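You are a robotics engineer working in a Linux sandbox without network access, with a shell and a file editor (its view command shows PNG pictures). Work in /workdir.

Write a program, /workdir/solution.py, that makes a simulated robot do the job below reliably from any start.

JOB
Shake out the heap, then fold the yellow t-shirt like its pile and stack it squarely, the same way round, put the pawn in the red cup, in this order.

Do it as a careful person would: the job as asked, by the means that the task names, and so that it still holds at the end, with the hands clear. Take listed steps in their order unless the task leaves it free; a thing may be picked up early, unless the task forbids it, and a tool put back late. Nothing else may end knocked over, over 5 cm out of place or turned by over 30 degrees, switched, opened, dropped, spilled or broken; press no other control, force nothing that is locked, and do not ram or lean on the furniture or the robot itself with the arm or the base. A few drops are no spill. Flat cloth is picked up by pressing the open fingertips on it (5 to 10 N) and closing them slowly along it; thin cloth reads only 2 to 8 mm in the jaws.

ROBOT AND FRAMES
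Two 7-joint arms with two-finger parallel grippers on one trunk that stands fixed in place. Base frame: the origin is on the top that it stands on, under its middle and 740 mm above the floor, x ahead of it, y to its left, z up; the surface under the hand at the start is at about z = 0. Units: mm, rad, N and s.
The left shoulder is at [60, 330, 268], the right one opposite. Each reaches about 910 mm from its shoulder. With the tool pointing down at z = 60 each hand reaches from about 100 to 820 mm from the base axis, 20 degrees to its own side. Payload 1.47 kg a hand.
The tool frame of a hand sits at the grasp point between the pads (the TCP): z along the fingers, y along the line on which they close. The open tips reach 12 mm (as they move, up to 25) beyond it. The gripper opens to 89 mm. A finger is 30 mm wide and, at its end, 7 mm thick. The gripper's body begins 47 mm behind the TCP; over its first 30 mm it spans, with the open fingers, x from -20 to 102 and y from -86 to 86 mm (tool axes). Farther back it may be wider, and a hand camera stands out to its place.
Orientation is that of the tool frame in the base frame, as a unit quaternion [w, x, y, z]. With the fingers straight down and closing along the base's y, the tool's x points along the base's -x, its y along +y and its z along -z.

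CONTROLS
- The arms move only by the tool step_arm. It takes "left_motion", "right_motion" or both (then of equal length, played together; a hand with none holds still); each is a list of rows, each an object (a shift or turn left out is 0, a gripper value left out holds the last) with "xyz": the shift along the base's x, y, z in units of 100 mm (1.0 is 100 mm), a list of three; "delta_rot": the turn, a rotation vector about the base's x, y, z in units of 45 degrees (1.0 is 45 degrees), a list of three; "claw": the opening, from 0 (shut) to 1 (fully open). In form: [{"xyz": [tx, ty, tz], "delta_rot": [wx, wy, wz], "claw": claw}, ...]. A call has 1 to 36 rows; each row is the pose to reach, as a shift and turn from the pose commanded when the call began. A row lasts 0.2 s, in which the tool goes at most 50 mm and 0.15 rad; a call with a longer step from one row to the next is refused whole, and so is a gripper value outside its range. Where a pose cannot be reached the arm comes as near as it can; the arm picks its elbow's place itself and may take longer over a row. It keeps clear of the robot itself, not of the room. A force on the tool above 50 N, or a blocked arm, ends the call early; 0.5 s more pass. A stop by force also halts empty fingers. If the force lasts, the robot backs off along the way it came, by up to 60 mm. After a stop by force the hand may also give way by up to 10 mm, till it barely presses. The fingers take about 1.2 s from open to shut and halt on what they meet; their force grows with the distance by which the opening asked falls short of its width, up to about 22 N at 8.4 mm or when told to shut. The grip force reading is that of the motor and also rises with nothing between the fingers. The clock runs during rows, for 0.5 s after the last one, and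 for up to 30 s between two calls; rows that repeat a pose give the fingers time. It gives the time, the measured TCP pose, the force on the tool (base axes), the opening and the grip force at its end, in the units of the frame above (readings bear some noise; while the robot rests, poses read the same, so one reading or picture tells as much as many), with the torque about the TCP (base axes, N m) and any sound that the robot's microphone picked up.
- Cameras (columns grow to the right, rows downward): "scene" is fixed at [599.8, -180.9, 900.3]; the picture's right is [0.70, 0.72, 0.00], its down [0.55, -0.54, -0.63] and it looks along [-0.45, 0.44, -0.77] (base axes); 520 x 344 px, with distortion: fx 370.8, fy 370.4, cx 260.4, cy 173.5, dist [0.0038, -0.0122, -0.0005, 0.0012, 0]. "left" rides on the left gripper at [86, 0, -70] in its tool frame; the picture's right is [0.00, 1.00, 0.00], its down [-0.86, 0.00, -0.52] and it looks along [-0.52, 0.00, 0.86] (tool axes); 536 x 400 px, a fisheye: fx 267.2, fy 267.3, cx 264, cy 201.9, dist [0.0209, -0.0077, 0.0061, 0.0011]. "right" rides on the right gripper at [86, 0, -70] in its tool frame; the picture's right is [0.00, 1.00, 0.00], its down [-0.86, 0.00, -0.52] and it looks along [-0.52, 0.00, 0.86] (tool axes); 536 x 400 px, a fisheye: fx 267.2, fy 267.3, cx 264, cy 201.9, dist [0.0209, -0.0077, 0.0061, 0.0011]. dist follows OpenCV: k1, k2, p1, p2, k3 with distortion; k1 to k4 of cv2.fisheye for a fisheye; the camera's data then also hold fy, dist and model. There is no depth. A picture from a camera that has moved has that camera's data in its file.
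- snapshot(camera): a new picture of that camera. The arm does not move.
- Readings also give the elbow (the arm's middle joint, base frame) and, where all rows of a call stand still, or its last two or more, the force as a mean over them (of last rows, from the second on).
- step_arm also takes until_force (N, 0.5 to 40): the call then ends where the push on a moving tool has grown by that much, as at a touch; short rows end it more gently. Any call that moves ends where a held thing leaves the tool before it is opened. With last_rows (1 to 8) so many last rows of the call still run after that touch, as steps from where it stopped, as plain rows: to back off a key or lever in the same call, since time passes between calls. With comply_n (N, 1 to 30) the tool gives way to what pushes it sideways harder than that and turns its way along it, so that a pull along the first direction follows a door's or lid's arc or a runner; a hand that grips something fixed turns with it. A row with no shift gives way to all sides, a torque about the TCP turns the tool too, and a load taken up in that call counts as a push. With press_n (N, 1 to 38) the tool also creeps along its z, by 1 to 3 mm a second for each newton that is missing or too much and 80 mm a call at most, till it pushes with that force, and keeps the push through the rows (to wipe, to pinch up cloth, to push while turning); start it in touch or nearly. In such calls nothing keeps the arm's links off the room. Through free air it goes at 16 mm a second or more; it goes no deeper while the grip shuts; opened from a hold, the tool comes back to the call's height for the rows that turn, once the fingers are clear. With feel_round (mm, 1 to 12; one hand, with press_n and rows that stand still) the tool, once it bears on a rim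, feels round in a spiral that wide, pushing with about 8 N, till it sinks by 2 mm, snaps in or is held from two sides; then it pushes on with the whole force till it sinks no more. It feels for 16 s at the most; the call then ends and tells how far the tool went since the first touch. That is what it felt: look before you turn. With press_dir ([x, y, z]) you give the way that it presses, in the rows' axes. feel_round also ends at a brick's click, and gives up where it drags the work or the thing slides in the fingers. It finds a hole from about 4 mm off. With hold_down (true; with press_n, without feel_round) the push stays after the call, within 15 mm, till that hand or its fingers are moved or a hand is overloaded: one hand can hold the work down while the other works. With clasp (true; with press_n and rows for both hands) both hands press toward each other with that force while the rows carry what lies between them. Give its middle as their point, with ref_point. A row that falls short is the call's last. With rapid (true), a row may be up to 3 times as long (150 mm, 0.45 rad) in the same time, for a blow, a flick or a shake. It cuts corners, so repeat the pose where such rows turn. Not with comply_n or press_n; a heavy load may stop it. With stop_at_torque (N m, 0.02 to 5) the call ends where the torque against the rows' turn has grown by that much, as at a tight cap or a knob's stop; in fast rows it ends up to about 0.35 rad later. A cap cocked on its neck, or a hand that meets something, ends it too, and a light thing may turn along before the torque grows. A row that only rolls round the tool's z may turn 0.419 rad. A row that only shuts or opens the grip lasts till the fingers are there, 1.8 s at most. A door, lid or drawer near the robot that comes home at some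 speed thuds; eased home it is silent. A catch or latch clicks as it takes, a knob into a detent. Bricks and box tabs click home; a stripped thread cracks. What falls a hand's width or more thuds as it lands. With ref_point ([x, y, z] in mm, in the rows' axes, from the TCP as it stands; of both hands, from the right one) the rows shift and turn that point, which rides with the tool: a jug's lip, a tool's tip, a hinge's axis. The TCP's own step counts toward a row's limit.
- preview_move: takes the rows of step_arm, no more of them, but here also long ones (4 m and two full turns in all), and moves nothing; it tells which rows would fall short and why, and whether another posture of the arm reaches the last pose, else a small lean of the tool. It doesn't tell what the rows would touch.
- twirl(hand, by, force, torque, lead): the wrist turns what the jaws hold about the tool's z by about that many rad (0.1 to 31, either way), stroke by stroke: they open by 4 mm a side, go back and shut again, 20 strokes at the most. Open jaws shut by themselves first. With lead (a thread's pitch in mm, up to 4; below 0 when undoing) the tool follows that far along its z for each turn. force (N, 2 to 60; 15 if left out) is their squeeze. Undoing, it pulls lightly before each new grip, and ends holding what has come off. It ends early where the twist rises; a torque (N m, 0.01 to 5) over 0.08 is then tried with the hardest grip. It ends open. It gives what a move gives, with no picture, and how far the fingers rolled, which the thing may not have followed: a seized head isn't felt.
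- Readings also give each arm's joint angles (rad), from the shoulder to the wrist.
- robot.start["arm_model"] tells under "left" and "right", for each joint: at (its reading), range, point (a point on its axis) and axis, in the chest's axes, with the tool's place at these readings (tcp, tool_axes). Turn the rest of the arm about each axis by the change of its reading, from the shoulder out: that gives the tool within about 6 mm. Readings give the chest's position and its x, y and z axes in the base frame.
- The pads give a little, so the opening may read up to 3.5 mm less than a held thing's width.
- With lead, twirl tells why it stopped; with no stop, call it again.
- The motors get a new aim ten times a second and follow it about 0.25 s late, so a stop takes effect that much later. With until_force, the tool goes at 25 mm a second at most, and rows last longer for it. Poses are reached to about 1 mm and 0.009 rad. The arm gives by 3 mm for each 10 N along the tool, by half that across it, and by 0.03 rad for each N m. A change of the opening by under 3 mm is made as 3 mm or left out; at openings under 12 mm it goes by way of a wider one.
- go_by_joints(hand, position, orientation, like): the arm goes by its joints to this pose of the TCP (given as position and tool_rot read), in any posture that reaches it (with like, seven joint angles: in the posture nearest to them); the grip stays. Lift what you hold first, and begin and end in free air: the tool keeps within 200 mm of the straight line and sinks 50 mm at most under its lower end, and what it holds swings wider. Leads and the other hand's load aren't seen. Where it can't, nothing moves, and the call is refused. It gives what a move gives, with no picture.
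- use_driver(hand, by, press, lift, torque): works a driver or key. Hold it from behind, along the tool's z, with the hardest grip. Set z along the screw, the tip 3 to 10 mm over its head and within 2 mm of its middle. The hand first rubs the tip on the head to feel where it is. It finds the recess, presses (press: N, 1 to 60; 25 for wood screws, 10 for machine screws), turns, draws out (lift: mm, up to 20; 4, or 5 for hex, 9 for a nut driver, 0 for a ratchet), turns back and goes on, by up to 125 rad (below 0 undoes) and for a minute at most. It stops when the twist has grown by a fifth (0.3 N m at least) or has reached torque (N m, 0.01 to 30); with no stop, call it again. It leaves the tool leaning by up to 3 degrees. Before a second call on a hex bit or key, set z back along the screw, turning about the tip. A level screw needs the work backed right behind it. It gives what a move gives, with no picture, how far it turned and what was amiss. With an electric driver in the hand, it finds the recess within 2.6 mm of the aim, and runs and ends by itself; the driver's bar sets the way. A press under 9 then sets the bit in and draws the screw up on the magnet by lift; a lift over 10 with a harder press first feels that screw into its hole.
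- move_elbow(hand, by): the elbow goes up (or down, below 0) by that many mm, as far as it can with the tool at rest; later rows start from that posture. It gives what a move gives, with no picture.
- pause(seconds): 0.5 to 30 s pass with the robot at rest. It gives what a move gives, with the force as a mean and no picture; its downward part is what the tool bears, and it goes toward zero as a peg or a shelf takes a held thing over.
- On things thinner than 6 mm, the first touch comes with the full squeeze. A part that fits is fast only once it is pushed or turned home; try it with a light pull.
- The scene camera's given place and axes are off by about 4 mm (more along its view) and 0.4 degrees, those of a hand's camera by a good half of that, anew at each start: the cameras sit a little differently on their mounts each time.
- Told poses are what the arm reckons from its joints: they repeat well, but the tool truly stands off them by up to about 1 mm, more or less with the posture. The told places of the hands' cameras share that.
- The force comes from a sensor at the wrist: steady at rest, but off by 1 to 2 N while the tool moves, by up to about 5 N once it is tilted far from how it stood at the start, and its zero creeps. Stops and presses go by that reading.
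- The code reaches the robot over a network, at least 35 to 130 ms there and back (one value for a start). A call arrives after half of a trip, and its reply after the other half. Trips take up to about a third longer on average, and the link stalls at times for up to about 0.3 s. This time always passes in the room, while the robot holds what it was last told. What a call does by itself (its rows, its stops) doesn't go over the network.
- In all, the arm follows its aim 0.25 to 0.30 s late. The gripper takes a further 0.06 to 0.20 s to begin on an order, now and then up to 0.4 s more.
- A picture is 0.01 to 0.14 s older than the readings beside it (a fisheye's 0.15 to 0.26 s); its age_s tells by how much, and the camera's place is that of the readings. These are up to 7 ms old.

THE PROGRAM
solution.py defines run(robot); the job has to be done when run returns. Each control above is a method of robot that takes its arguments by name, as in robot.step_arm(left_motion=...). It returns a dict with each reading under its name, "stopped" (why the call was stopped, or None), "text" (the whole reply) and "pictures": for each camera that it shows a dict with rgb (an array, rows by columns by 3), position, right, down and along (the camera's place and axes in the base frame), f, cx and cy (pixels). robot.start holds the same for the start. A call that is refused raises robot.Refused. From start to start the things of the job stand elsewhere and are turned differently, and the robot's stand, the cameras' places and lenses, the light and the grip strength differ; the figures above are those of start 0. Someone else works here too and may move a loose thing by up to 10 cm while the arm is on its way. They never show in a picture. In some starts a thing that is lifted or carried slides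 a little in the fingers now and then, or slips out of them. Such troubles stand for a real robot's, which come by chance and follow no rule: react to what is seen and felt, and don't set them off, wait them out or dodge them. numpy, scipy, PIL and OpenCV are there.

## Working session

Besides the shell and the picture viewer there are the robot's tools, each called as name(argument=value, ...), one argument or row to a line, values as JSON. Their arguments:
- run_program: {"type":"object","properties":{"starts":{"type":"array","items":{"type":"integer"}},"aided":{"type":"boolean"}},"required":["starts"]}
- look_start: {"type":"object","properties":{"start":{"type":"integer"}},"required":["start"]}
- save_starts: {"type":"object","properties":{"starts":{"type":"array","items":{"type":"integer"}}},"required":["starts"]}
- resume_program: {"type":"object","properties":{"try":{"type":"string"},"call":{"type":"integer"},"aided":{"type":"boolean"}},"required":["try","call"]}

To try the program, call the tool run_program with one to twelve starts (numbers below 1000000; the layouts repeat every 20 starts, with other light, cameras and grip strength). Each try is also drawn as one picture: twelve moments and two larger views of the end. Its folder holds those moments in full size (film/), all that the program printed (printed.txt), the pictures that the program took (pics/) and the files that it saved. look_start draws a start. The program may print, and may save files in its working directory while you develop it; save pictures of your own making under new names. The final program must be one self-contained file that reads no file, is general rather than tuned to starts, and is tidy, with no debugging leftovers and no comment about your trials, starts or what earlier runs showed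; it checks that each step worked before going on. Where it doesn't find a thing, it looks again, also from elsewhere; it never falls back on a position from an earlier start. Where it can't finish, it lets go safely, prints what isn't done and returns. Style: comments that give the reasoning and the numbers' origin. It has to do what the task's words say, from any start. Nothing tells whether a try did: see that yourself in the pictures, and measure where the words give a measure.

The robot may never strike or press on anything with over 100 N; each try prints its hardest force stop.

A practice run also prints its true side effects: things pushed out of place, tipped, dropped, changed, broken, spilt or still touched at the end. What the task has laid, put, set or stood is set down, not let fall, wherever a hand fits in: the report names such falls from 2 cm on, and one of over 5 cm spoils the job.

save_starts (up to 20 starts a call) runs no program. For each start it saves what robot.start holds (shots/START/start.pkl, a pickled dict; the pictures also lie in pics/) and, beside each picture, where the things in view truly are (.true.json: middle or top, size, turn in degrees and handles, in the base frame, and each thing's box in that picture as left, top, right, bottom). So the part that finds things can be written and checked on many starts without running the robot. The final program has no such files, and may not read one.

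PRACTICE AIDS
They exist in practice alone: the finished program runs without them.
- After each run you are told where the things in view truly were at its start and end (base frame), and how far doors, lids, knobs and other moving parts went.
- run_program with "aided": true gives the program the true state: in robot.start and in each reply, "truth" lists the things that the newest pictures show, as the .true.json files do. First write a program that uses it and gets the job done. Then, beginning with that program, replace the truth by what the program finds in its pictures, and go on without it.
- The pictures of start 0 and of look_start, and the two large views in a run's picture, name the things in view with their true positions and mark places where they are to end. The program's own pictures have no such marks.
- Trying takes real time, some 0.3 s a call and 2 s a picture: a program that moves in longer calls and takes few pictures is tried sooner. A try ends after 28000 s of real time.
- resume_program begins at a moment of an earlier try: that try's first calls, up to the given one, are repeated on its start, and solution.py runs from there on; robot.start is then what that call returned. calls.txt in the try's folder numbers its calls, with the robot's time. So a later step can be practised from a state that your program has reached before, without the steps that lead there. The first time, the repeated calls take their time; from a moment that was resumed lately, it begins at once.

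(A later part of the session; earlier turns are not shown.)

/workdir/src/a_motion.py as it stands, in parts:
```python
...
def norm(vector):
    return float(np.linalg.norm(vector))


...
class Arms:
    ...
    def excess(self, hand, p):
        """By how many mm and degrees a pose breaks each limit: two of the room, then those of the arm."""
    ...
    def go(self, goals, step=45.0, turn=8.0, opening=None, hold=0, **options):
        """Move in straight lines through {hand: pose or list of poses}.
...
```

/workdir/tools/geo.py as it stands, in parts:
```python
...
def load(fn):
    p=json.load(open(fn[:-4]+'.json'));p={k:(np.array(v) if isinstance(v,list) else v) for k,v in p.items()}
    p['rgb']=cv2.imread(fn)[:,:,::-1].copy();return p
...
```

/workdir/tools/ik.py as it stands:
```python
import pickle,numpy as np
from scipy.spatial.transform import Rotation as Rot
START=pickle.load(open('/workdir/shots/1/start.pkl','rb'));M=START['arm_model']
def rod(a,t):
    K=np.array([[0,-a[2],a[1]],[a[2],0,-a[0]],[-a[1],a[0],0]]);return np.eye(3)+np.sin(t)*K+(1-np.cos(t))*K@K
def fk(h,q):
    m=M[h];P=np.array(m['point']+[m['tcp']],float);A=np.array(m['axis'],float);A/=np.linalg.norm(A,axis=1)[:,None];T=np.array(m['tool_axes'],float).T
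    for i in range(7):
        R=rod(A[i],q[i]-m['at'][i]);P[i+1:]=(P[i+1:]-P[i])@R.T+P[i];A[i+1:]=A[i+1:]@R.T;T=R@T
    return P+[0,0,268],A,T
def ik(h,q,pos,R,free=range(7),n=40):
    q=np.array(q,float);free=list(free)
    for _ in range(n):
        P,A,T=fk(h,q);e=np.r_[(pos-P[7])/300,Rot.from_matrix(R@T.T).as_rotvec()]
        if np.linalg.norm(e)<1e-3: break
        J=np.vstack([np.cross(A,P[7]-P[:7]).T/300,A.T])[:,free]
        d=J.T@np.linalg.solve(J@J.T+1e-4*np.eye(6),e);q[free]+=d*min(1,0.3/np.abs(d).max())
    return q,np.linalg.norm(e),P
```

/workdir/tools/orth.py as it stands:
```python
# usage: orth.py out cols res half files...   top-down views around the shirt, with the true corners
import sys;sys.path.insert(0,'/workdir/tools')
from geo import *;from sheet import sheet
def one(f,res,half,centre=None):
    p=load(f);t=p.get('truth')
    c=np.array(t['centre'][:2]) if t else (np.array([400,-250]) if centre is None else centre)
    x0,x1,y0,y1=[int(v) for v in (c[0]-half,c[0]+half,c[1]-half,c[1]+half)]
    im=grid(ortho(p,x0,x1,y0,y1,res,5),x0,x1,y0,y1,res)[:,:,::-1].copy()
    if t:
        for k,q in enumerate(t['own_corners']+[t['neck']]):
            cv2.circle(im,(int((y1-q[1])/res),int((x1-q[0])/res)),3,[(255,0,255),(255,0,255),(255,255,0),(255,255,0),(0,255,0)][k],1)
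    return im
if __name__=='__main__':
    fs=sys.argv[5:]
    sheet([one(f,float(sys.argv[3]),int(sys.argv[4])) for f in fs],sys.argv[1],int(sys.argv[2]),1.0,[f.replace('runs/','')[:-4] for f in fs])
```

View /tmp/a.png

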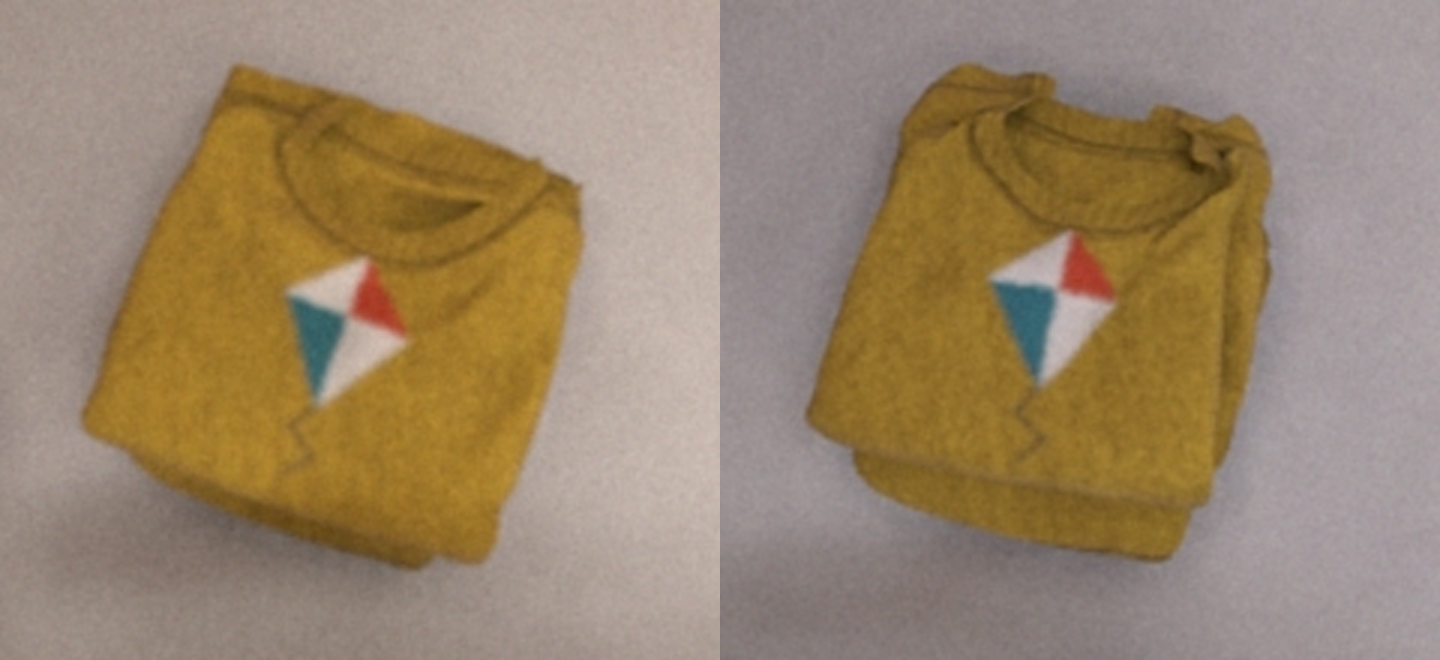

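View /workdir/runs/023_start19/film.png

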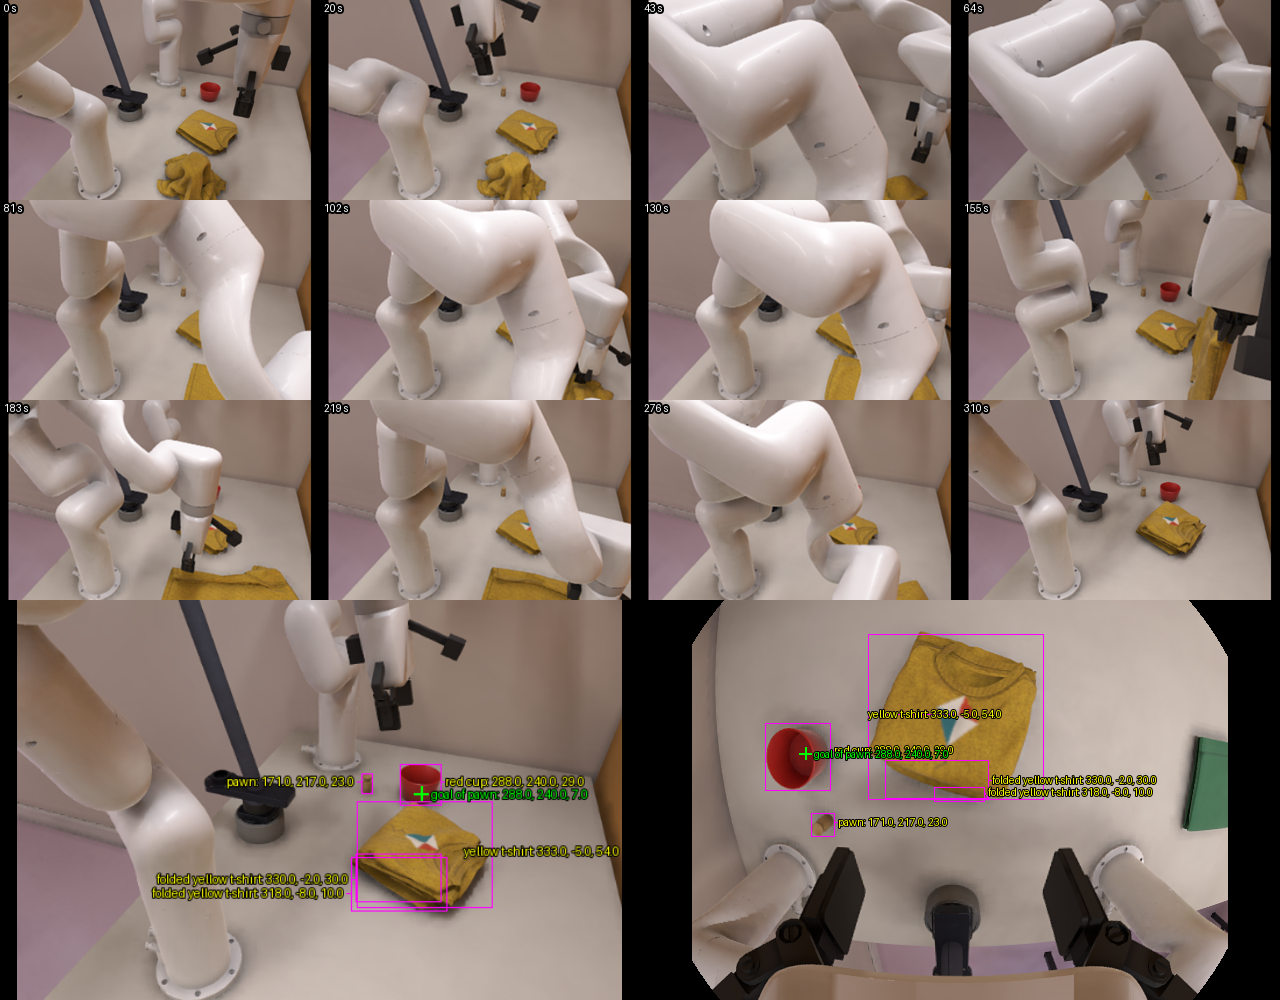

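```bash
cd /workdir; for s in 0 2 3 4 6 9 10 14 18 19; do echo -n "$s: "; grep -h "snap.*\(side\|strip\|packet\|spun\|placed\)" runs/023_start$s/log.txt | sed "s/.*snap [a-z]* \([a-z]*\).*top_z': \([0-9]*\).*/\1 \2/" | tr '\n' ' '; echo; done; python3 tools/orth.py /tmp/a.png 5 1.3 215 $(for s in 0 2 3 4 6 9 10 14 18 19; do ls runs/023_start$s/v*_strip.png | tail -1; done)
```

```text
0: side 30 side 35 strip 50 packet 41 spun 40 
2: side 38 side 41 strip 50 
3: side 29 strip 45 packet 40 spun 38 
4: side 34 strip 38 strip 38 packet 46 spun 43 
6: side 31 strip 39 packet 43 spun 43 
9: side 34 side 33 strip 50 packet 40 spun 39 placed 79 
10: side 38 side 38 strip 41 packet 41 spun 37 
14: side 32 side 36 strip 39 packet 46 spun 40 
18: side 33 strip 36 packet 41 spun 40 
19: side 38 side 36 strip 34 packet 39 spun 38 placed 77 
```

View /tmp/a.png

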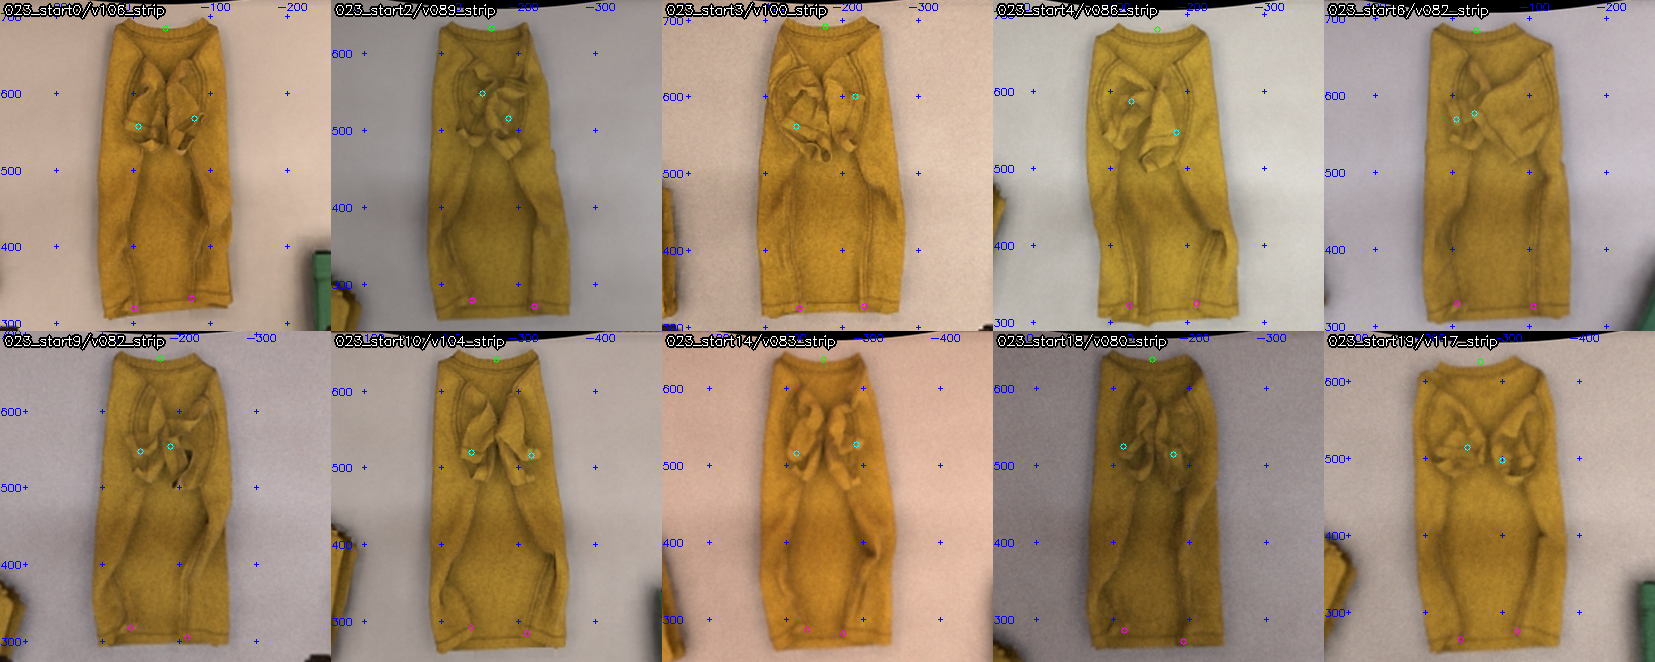

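```bash
cd /workdir; python3 tools/orth.py /tmp/a.png 5 1.5 250 $(for s in 0 2 3 4 6 9 10 14 18 19; do ls runs/023_start$s/v*_spread.png | head -$(awk '/fold_in/{exit} /snap.*spread/{n++} END{print n}' runs/023_start$s/log.txt) | tail -1; done)
```

```text
(no output)
```

View /tmp/a.png

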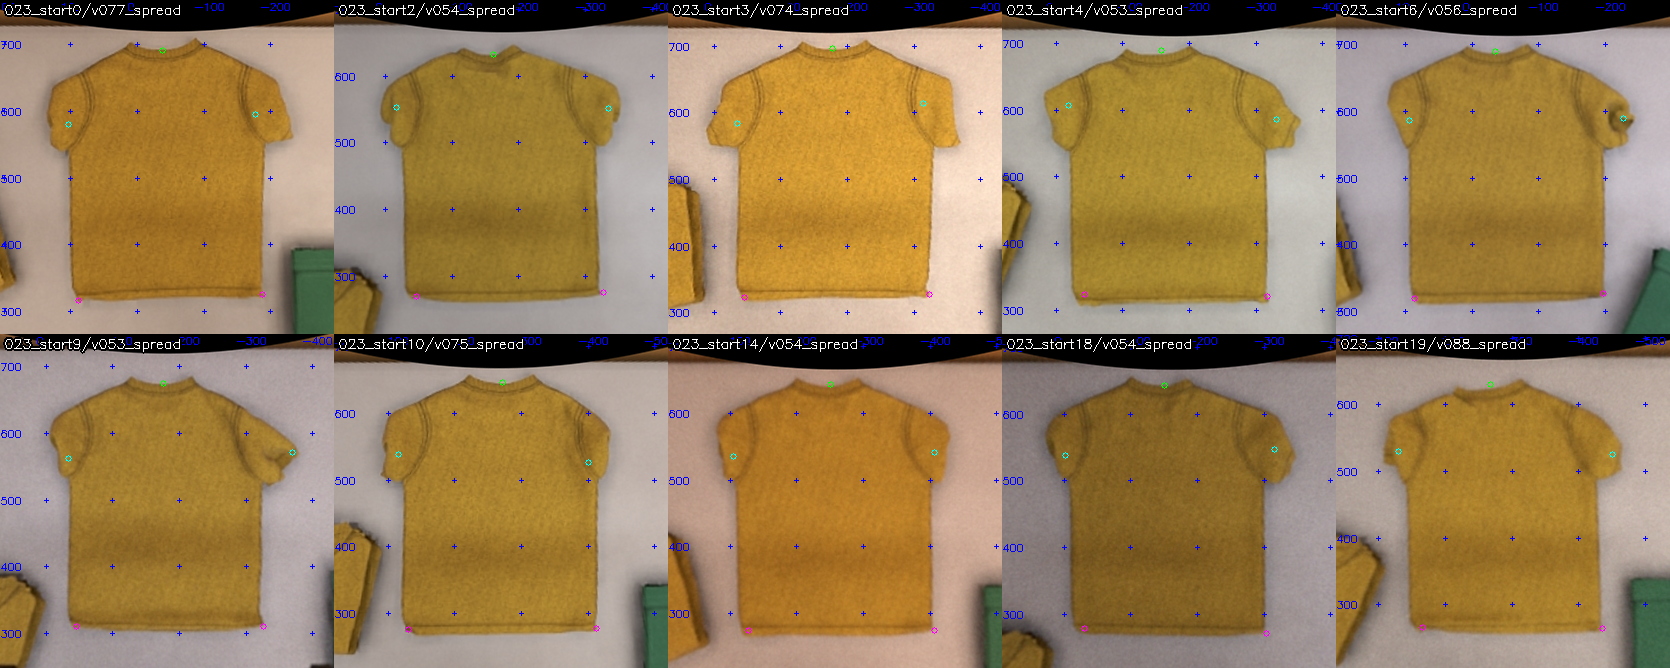

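```bash
cd /workdir; for f in runs/0{0,1,2}*/log.txt; do l=$(grep -h "snap.*\(strip\|packet\|spun\|placed\|folded\)" $f | sed "s/.*snap [a-z]* \([a-z]*\).*top_z': \([0-9]*\).*/\1 \2/" | tr '\n' ' '); [ -n "$l" ] && echo "${f:5:12} $l"; done | grep "packet\|placed\|folded" | cut -c1-150 | tail -60; python3 -c "
import json;print(json.load(open('runs/023_start19/v158_placed.json'))['all'])" | cut -c1-1500
```

```text
007_start0/l packet 53 spun 51 placed 77 
007_start10/ packet 38 placed 38 
007_start12/ packet 38 spun 38 placed 94 
007_start17/ packet 55 placed 55 
007_start3/l packet 55 placed 55 
007_start4/l packet 81 placed 81 
008_start0/l packet 60 
008_start1/l packet 45 placed 91 
008_start10/ packet 44 placed 44 
008_start12/ packet 34 placed 90 
008_start13/ packet 41 placed 101 
008_start17/ packet 48 placed 48 
008_start3/l packet 36 placed 87 
008_start5/l packet 35 placed 61 
008_start7/l placed 83 
008_start8/l packet 41 placed 89 
009_start10/ packet 44 
010_start10/ packet 44 placed 109 
011_start10/ packet 44 spun 47 placed 85 
013_start10/ packet 44 
014_start10/ strip 47 packet 41 spun 41 placed 82 
015_start10/ strip 47 packet 39 spun 38 placed 81 
016_start10/ spun 38 placed 82 
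018_start3/l packet 39 spun 38 placed 80 
018_start9/l packet 51 spun 44 placed 85 
022_start9/l strip 47 packet 54 
023_start0/l strip 50 packet 41 spun 40 
023_start10/ strip 41 packet 41 spun 37 
023_start14/ strip 39 packet 46 spun 40 
023_start18/ strip 36 packet 41 spun 40 
023_start19/ strip 34 packet 39 spun 38 placed 77 
023_start3/l strip 45 packet 40 spun 38 
023_start4/l strip 38 strip 38 packet 46 spun 43 
023_start6/l strip 39 packet 43 spun 43 
023_start9/l strip 50 packet 40 spun 39 placed 79 
[{'name': 'yellow t-shirt', 'centre': [333.0, -5.0, 54.0], 'corners': [[457.0, 44.0, 39.0], [289.0, 107.0, 60.0], [228.0, -67.0, 58.0], [404.0, -112.0, 41.0]], 'top_z': 77.0, 'own_corners': [[433.0, -4.0, 49.0], [406.0, -73.0, 51.0], [309.0, -24.0, 49.0], [308.0, 25.0, 58.0]], 'lies_open': 0.29, 'neck': [415.0, -38.0, 49.0]}, {'name': 'pawn', 'centre': [171.0, 217.0, 23.0], 'size': [24.0, 24.0, 46.0], 'yaw': -120.0, 'tilt': 0, 'foot_top_z': [0.0, 46.0]}, {'name': 'red cup', 'centre': [288.0, 240.0, 29.0], 'size': [92.0, 90.0, 58.0], 'yaw': -97.0, 'tilt': 0, 'foot_top_z': [0.0, 58.0]}, {'name': 'folded yellow t-shirt', 'centre': [330.0, -2.0, 30.0], 'size': [180.0, 199.0, 20.0], 'yaw': -109.0, 'tilt': 0, 'foot_top_z': [20.0, 41.0]}, {'name': 'folded yellow t-shirt', 'centre': [318.0, -8.0, 10.0], 'size': [180.0, 199.0, 20.0], 'yaw': -112.0, 'tilt': 0, 'foot_top_z': [-2.0, 22.0]}]
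```

```bash
cd /workdir; for s in 1 5; do grep "^spread\|^pick\|^rope\|^half\|SETBACK" runs/023_start$s/log.txt | cut -c1-200; done; python3 tools/orth.py /tmp/a.png 6 1.8 250 runs/023_start1/v*_spread.png runs/023_start5/v*_spread.png
```

```text
spread [] whole [446, -205] -159.69 83.58 170.64 hem area 25044.0 print 8.0
pick 0 [374, -330] [228, -280] [250, -168]
rope [576, -10] [-37, -93] 417.22
half 226.41
spread ['tips'] whole [440, -28] -72.75 14.6 53.91 hem ([488.0, -330.0], 63, 283, 22.9) area 88940.0 print 624.0
half 214.08
spread ['tips', 'tips'] whole [444, -22] -84.63 18.77 88.38 hem ([331.0, -172.0], -5, 283, 16.5) area 87116.0 print 8.0
half 212.29
spread ['tips', 'tips', 'tips'] whole [434, -335] 69.74 19.97 71.59 hem ([382.0, -157.0], -27, 297, 29.9) area 81280.0 print 628.0
pick 1 [324, -292] [564, 40] [558, -424]
rope [626, -34] [-48, -88] 403.29
half 210.45
spread ['tips'] whole [450, -299] 79.93 20.52 70.98 hem ([344.0, -127.0], -2, 275, 5.7) area 80384.0 print 0.0
half 126.33
SETBACK time
spread [] whole [440, -205] -160.54 84.53 174.71 hem area 24648.0 print 8.0
pick 0 [369, -326] [246, -164] [224, -274]
rope [586, -38] [-53, -85] 410.61
half 230.31
spread ['tips'] whole [459, -88] -83.14 16.6 59.7 hem ([456.0, -390.0], 55, 282, 21.8) area 82640.0 print 572.0
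half 193.75
spread ['tips', 'tips'] whole [435, -352] 83.82 17.3 84.94 hem ([320.0, -210.0], 0, 278, 8.6) area 85236.0 print 24.0
half 127.98
spread ['tips', 'tips', 'hem'] whole [251, -203] 4.14 6.12 26.04 hem ([268.0, -206.0], 0, 276, 10.6) area 103772.0 print 0.0
half 126.75
spread ['tips', 'hem', 'hem'] whole [257, -204] 6.2 6.75 25.37 hem ([271.0, -203.0], 0, 280, 12.5) area 105240.0 print 0.0
half 128.0
spread ['hem', 'hem', 'hem'] whole [251, -206] 5.58 6.23 28.49 hem ([266.0, -206.0], -1, 281, 14.5) area 104472.0 print 0.0
pick 1 [264, -348] [270, -64] [264, -348]
rope [584, -82] [-16, -99] 368.46
half 202.03
SETBACK time
```

View /tmp/a.png

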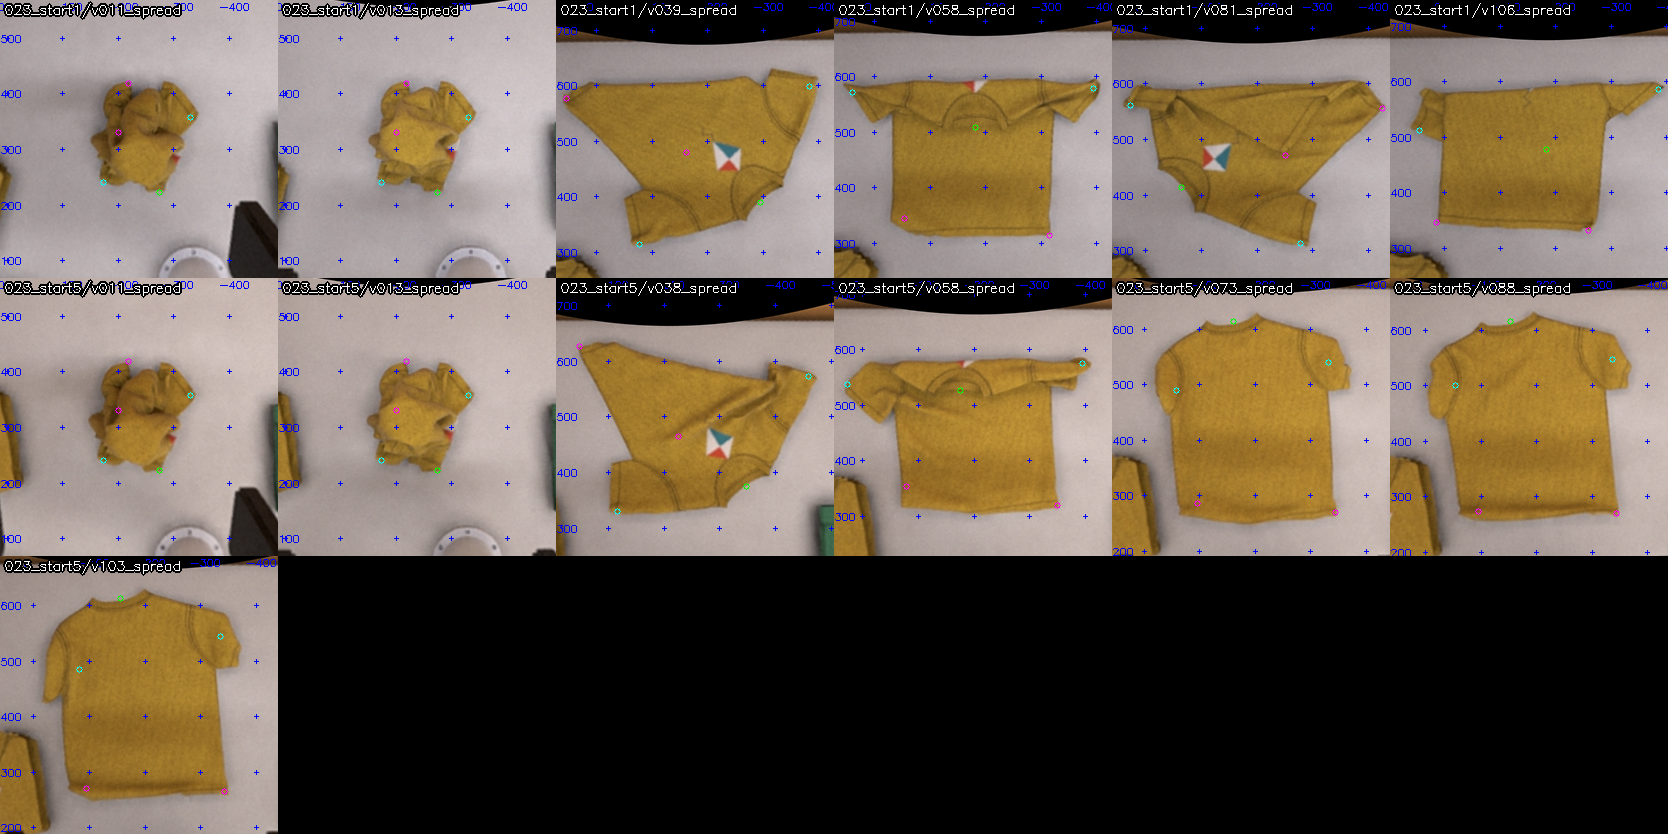

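```bash
cd /workdir; cat > tools/fake.py <<'E'
# kinematic stand-in for the robot: follows rows by pseudo-inverse, records clearances
import sys;sys.path.insert(0,'/workdir/tools')
import numpy as np,copy
from ik import fk,ik,START
from scipy.spatial.transform import Rotation as Rot
HULL=np.array([[104,0,-85],[104,0,-115],[-65,0,-125],[-65,0,-165],[0,62,-75],[0,-62,-75],[0,50,-270],[0,-50,-270],[50,0,-270],[-50,0,-270]],float)+[0,0,24.5]
class Fake:
    class Refused(Exception): pass
    def __init__(s):
        s.start=START;s.q={h:np.array(START[h+'_joint angles']) for h in('left','right')};s.o={'left':89,'right':89};s.reset()
    def reset(s): s.m=dict(left=0,far=0,q6=9,err=0,q7=0,q4=9,q4max=0);s.trace=[]
    def rec(s,h,err=0):
        P,A,T=fk(h,s.q[h]);q=s.q[h];m=s.m
        if h=='left':
            n=A[3][:2]/np.linalg.norm(A[3][:2]);n=n*np.sign(n[1]);b=-298*np.sin(q[1])
            y=330+b*np.sin(q[0])+115*abs(n[1])+60*abs(n[0]);m['left']=max(m['left'],y);s.trace.append((round(y),P[7].round().tolist(),q.round(2).tolist()))
        m['far']=max(m['far'],(P[7]+HULL@T.T)[:,0].max());m['q6']=min(m['q6'],abs(q[5]));m['err']=max(m['err'],err*300);m['q7']=max(m['q7'],abs(q[6]));m['q4']=min(m['q4'],q[3]);m['q4max']=max(m['q4max'],q[3])
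    def reading(s):
        r=dict(stopped=None,text='',time_s=0)
        for h in s.q:
            P,A,T=fk(h,s.q[h]);x,y,z,w=Rot.from_matrix(T).as_quat()
            r.update({h+'_position':P[7],h+'_tool_rot':[w,x,y,z],h+'_joint angles':s.q[h].tolist(),h+'_opening':max(5,s.o[h]),h+'_contact_force':[0,0,0],h+'_elbow':P[3]})
        return r
    def step_arm(s,**k):
        for h in s.q:
            if h+'_motion' not in k: continue
            P,A,T=fk(h,s.q[h])
            for row in k[h+'_motion']:
                s.q[h],e,_=ik(h,s.q[h],P[7]+100*np.array(row['xyz']),Rot.from_rotvec(45*np.array(row['delta_rot']),degrees=True).as_matrix()@T,n=12);s.o[h]=89*row['claw'];s.rec(h,e)
        return s.reading()
    def go_by_joints(s,hand,position,orientation,like):
        w,x,y,z=orientation;q,e,_=ik(hand,like,np.array(position),Rot.from_quat([x,y,z,w]).as_matrix())
        q0=s.q[hand]
        for t in np.linspace(0,1,9)[1:]: s.q[hand]=q0+t*(q-q0);s.rec(hand,e)
        return s.reading()
PILES={0:(399,292,24),1:(211,98,-12),2:(230,102,-10),3:(402,108,9),4:(428,140,-15),5:(274,69,15),6:(391,278,22),7:(345,107,12),8:(257,69,-9),9:(308,105,-13),10:(350,10,-9),11:(316,35,14),12:(254,98,8),13:(319,-10,26),14:(321,35,20),15:(296,102,3),16:(396,312,-7),17:(376,67,27),18:(192,108,-4),19:(330,-2,-19)}
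E
cat > /tmp/t1.py <<'E'
import sys;sys.path.insert(0,'/workdir/tools')
from fake import *;from env import src
g=src('a_motion','b_vision','v3','c_job');g['TOE']=0;g['Arms'].note=lambda *a:None
pose=g['pose']
for q0,goal,real in (([1.0,0.6,-0.2,1.1,0.1,1.2,-0.1],[209,65,263,-70,-44,-29],[0.8,-0.3,-0.3,2.4,0.7,1.6,-0.9]),([1.0,0.3,-0.2,1.6,0.0,1.1,0.0],[132,159,266,-90,-62,-7],[0.7,-0.3,-0.3,2.4,0.5,2.0,-1.1]),([1.0,0.4,-0.3,1.4,0.2,1.2,-0.1],[511,185,59,-105,-34,-3],[0.5,0.7,-0.4,1.5,0.4,1.6,-1.8])):
    f=Fake();f.q['left']=np.array(q0);a=g['Arms'](f);a.reading=f.reading();a.free_y=999
    a.go({'left':np.array(goal,float)});print(f.q['left'].round(2),real,f.m,np.round(a.excess('left',np.array(goal,float))))
for q in ([0.9,-0.4,-0.3,2.3,-0.4,0.8,0.0],[0.5,-0.4,-0.0,2.3,-0.0,0.9,0.5],[0.8,-0.3,-0.3,2.4,0.7,1.6,-0.9],[0.7,-0.3,-0.3,2.4,0.5,2.0,-1.1],[0.447,-0.349,-0.089,2.15,-0.033,1.34,-2.773],[0,-.4,0,1.9,0,1.1,0]):
    f.reset();f.q['left']=np.array(q);f.rec('left');print(f.m['left'])
E
python3 /tmp/t1.py; grep -h "^wall" runs/02[23]*/log.txt | sort | uniq | head -30; grep -h "ey=" runs/02[23]_start{1,2,5,7,8,10,11,12,13,14,15,17,18,19}/log.txt 2>/dev/null | grep -v STOP | sed 's/.*\] t=[0-9.]* r=[0-9]* \([a-z_]*\).*ey=\([0-9]*\).*/\1 \2/' | sort | uniq -c | sort -k3 -n | tail
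```

```text
[ 0.73 -0.34 -0.29  2.39  0.68  1.6  -0.91] [0.8, -0.3, -0.3, 2.4, 0.7, 1.6, -0.9] {'left': np.float64(525.6078263032371), 'far': np.float64(530.2312650676907), 'q6': np.float64(1.1726235576773698), 'err': np.float64(0.1479598274317266), 'q7': np.float64(0.9101161937251924), 'q4': np.float64(1.3302066328909379), 'q4max': np.float64(2.3948011072529845)} [ -inf -547. -284. -171. -109.   -3.]
[ 0.78 -0.32 -0.36  2.42  0.46  1.95 -1.12] [0.7, -0.3, -0.3, 2.4, 0.5, 2.0, -1.1] {'left': np.float64(525.5597068018546), 'far': np.float64(507.1747604480445), 'q6': np.float64(1.1775337218875679), 'err': np.float64(0.01131800572749343), 'q7': np.float64(1.1203058078905495), 'q4': np.float64(1.6701777946073593), 'q4max': np.float64(2.4221648369617608)} [ -inf -550. -287. -168.  -90.  -10.]
[ 0.39  0.71 -0.23  1.48  0.29  1.56 -1.76] [0.5, 0.7, -0.4, 1.5, 0.4, 1.6, -1.8] {'left': np.float64(381.7951202271167), 'far': np.float64(702.1398855403006), 'q6': np.float64(1.2168589129904595), 'err': np.float64(0.019342877452785217), 'q7': np.float64(1.7583883790254289), 'q4': np.float64(1.4751358618969665), 'q4max': np.float64(1.605449809867985)} [ -inf -606.  -79. -376.  -62. -274.]
549.3178401666967
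515.3234270956654
522.8200713459771
516.1417466014965
502.86407216739525
445.00399562982045
wall 674.0 lane -295.0 7.25
wall 676.0 lane -205.0 2.75
wall 676.0 lane -295.0 7.25
wall 678.0 lane -175.0 1.25
wall 678.0 lane -180.0 1.5
wall 678.0 lane -260.0 5.5
wall 680.0 lane -160.0 0.5
wall 680.0 lane -165.0 0.75
wall 680.0 lane -270.0 6.0
wall 684.0 lane -185.0 1.75
wall 724.0 lane -170.0 1.0
wall 724.0 lane -175.0 1.25
wall 726.0 lane -55.0 4.75
wall 728.0 lane -180.0 1.5
wall 728.0 lane -55.0 4.75
wall 730.0 lane -180.0 1.5
wall 730.0 lane -50.0 5.0
      1 swing 365
      2 swing 366
      2 swing 370
      1 put_down 371
      1 rise 371
      1 swing 378
      1 put_down 384
      1 rise 384
```

```bash
cd /workdir; python3 tools/orth.py /tmp/a.png 6 1.0 145 $(for s in 0 3 4 6 9 10 14 18 19; do ls runs/023_start$s/v*_packet.png | tail -1; ls runs/023_start$s/v*_spun.png | tail -1; done); grep -h "^packet" runs/023_start{0,3,4,6,9,10,14,18,19}/log.txt
```

```text
packet [604, -43] 0.0 [184, 190] 0.88
packet [592, -48] 63.43 [181, 191] 0.89
packet [611, -180] 2.96 [194, 188] 0.89
packet [586, -180] 45.59 [188, 187] 0.91
packet [583, -156] 0.0 [194, 200] 0.83
packet [569, -174] 41.82 [190, 201] 0.84
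packet [601, -53] 0.95 [194, 187] 0.9
packet [577, -64] 36.87 [192, 187] 0.88
packet [581, -189] 0.0 [192, 188] 0.85
packet [579, -185] 45.0 [189, 186] 0.85
packet [561, -273] 0.0 [172, 188] 0.95
packet [531, -267] 10.95 [174, 192] 0.91
packet [552, -255] 1.22 [181, 189] 0.85
packet [531, -256] 34.38 [174, 187] 0.87
packet [559, -147] 3.18 [177, 188] 0.93
packet [528, -154] 45.0 [173, 189] 0.93
packet [531, -275] 4.76 [197, 192] 0.87
packet [521, -291] 30.96 [189, 189] 0.89
```

View /tmp/a.png

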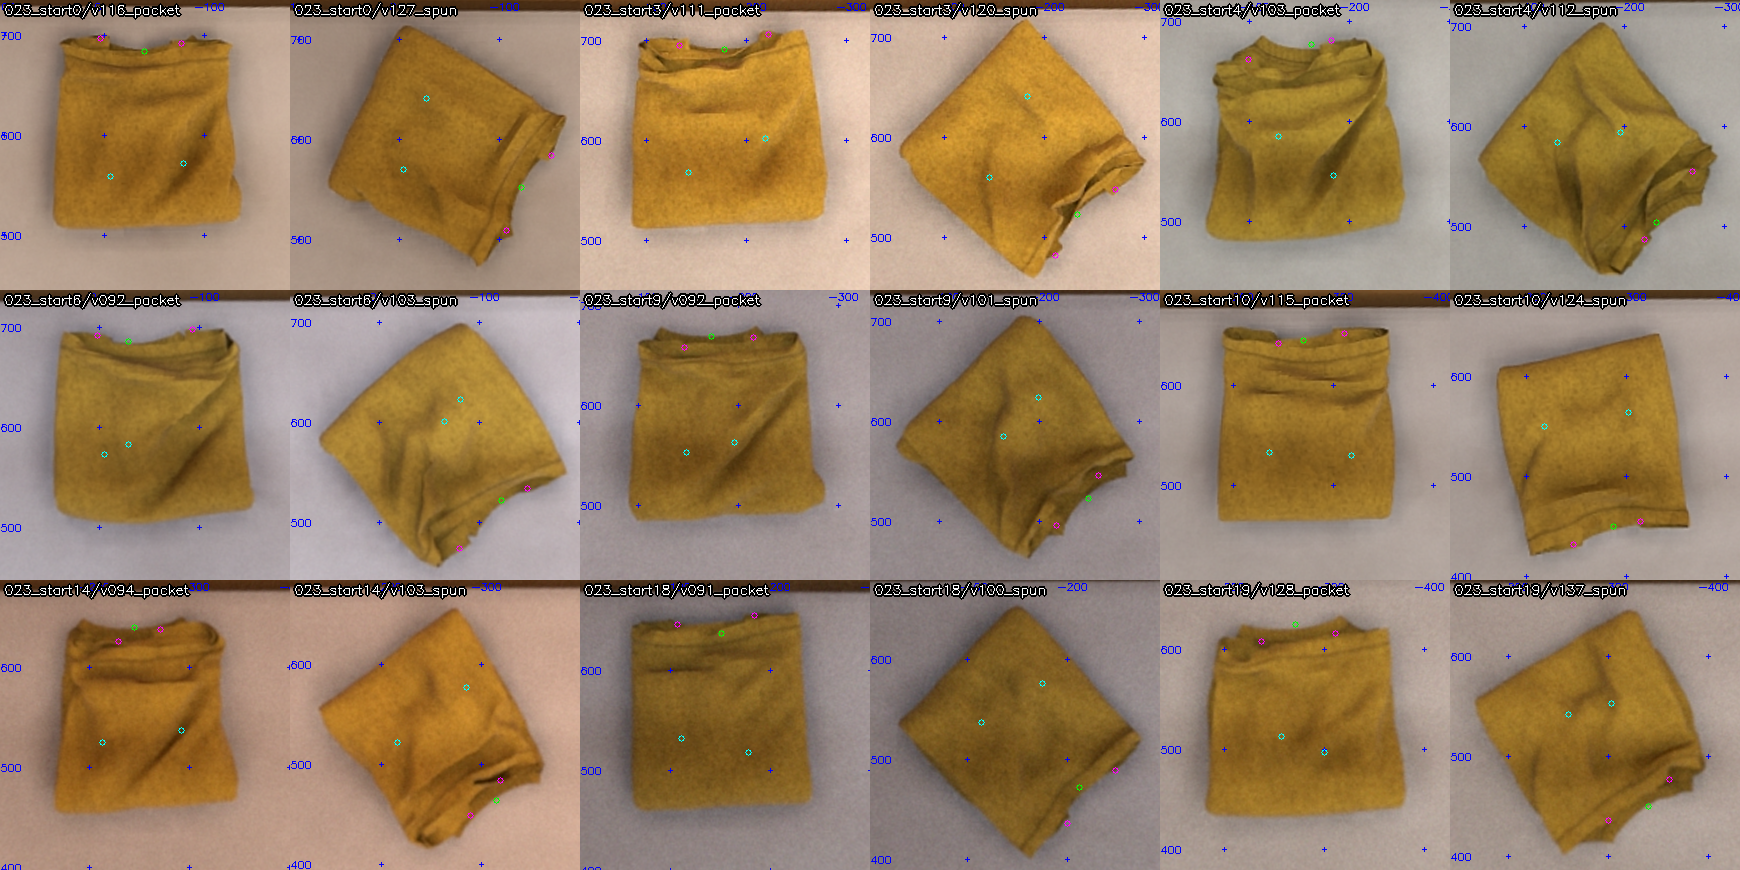

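```bash
cd /workdir; for s in 0 2 3 4 6 9 10 14 18 19; do echo "== $s"; grep -h "^strip\|^fold_in\|^tighten" runs/023_start$s/log.txt | sed 's/, /,/g;s/fold_in/fi/' | tr '\n' '|' | cut -c1-520; echo; done
```

```text
== 0
fi 1 60 edge 144.13|fi 1 255 edge 165.05|fi -1 60 edge 142.19|fi -1 255 edge 172.68|strip [174,388] half 88.46 [88,90,90,90,89,89,89,89,88,86,84,81,79,77,75,72] [80,78,78,83,83,83,83,82,80,78,78,77,77,77,76,74] neck [-1,363]|

== 2
fi 1 60 edge 145.31|fi 1 255 edge 165.07|fi -1 60 edge 143.78|fi -1 255 edge 181.21|strip [184,382] half 88.56 [88,91,92,92,91,91,88,87,84,84,81,80,79,79,76,71] [89,89,90,91,89,86,84,79,77,77,70,71,71,70,67,61] neck [-1,370]|

== 3
fi 1 60 edge 145.48|fi -1 60 edge 142.59|fi 1 255 edge 164.77|fi -1 255 edge 163.17|strip [193,386] half 89.17 [83,85,88,90,90,90,88,88,86,86,85,81,79,77,75,73] [95,97,99,100,100,100,98,92,92,88,85,83,81,77,73,71] neck [4,368]|

== 4
fi 1 40 edge 146.05|fi -1 40 edge 144.81|fi 1 255 edge 164.72|fi -1 255 edge 188.92|strip [199,389] half 88.09 [98,98,100,102,103,103,101,100,99,99,96,95,93,90,88,83] [94,93,94,94,90,85,84,82,81,78,76,75,74,72,71,70] neck [-5,370]|tighten 1 110 103.32 15.22|strip [186,392] half 88.09 [84,84,81,82,87,91,92,94,95,95,94,93,93,90,88,85] [92,93,94,94,92,87,84,83,81,79,76,75,74,72,71,69] neck [-2,369]|

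== 6
fi 1 60 edge 144.43|fi -1 60 edge 144.34|fi 1 255 edge 157.9|fi -1 255 edge 196.0|strip [193,386] half 89.21 [89,90,90,89,87,86,86,85,82,82,81,79,78,75,75,72] [97,100,101,101,100,100,99,99,96,93,93,93,92,91,88,86] neck [12,370]|

== 9
fi 1 60 edge 143.47|fi 1 275 edge 168.4|fi -1 60 edge 144.63|fi -1 275 edge 183.65|strip [178,379] half 88.77 [87,89,90,90,88,86,86,84,80,78,78,76,74,72,71,69] [85,85,85,82,82,80,82,88,88,88,86,86,84,82,79,75] neck [4,363]|

== 10
fi 1 40 edge 147.56|fi 1 255 edge 169.98|fi -1 40 edge 144.5|fi -1 255 edge 158.05|strip [178,392] half 89.4 [82,82,81,81,81,81,81,79,79,78,76,76,76,76,74,74] [90,93,95,95,95,91,91,89,85,82,80,78,76,74,70,66] neck [-6,369]|

== 14
fi 1 60 edge 144.6|fi 1 255 edge 161.72|fi -1 60 edge 147.98|fi -1 255 edge 170.56|strip [176,382] half 88.98 [83,86,90,90,89,87,87,86,86,85,85,82,80,77,75,72] [77,78,78,79,83,86,86,84,83,79,77,74,72,69,65,62] neck [1,369]|

== 18
fi 1 60 edge 142.65|fi -1 60 edge 145.49|fi 1 275 edge 173.35|fi -1 275 edge 170.67|strip [177,385] half 88.89 [89,89,89,86,84,84,84,84,82,80,78,78,75,73,73,71] [87,85,84,84,82,82,82,80,78,80,81,81,81,79,77,71] neck [2,368]|

== 19
fi 1 60 edge 142.65|fi 1 255 edge 172.93|fi -1 60 edge 142.11|fi -1 255 edge 171.69|strip [195,377] half 88.53 [89,91,94,96,97,97,98,97,97,96,96,97,96,98,95,93] [85,88,90,93,94,96,94,93,91,90,87,86,86,85,85,81] neck [8,370]|
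```

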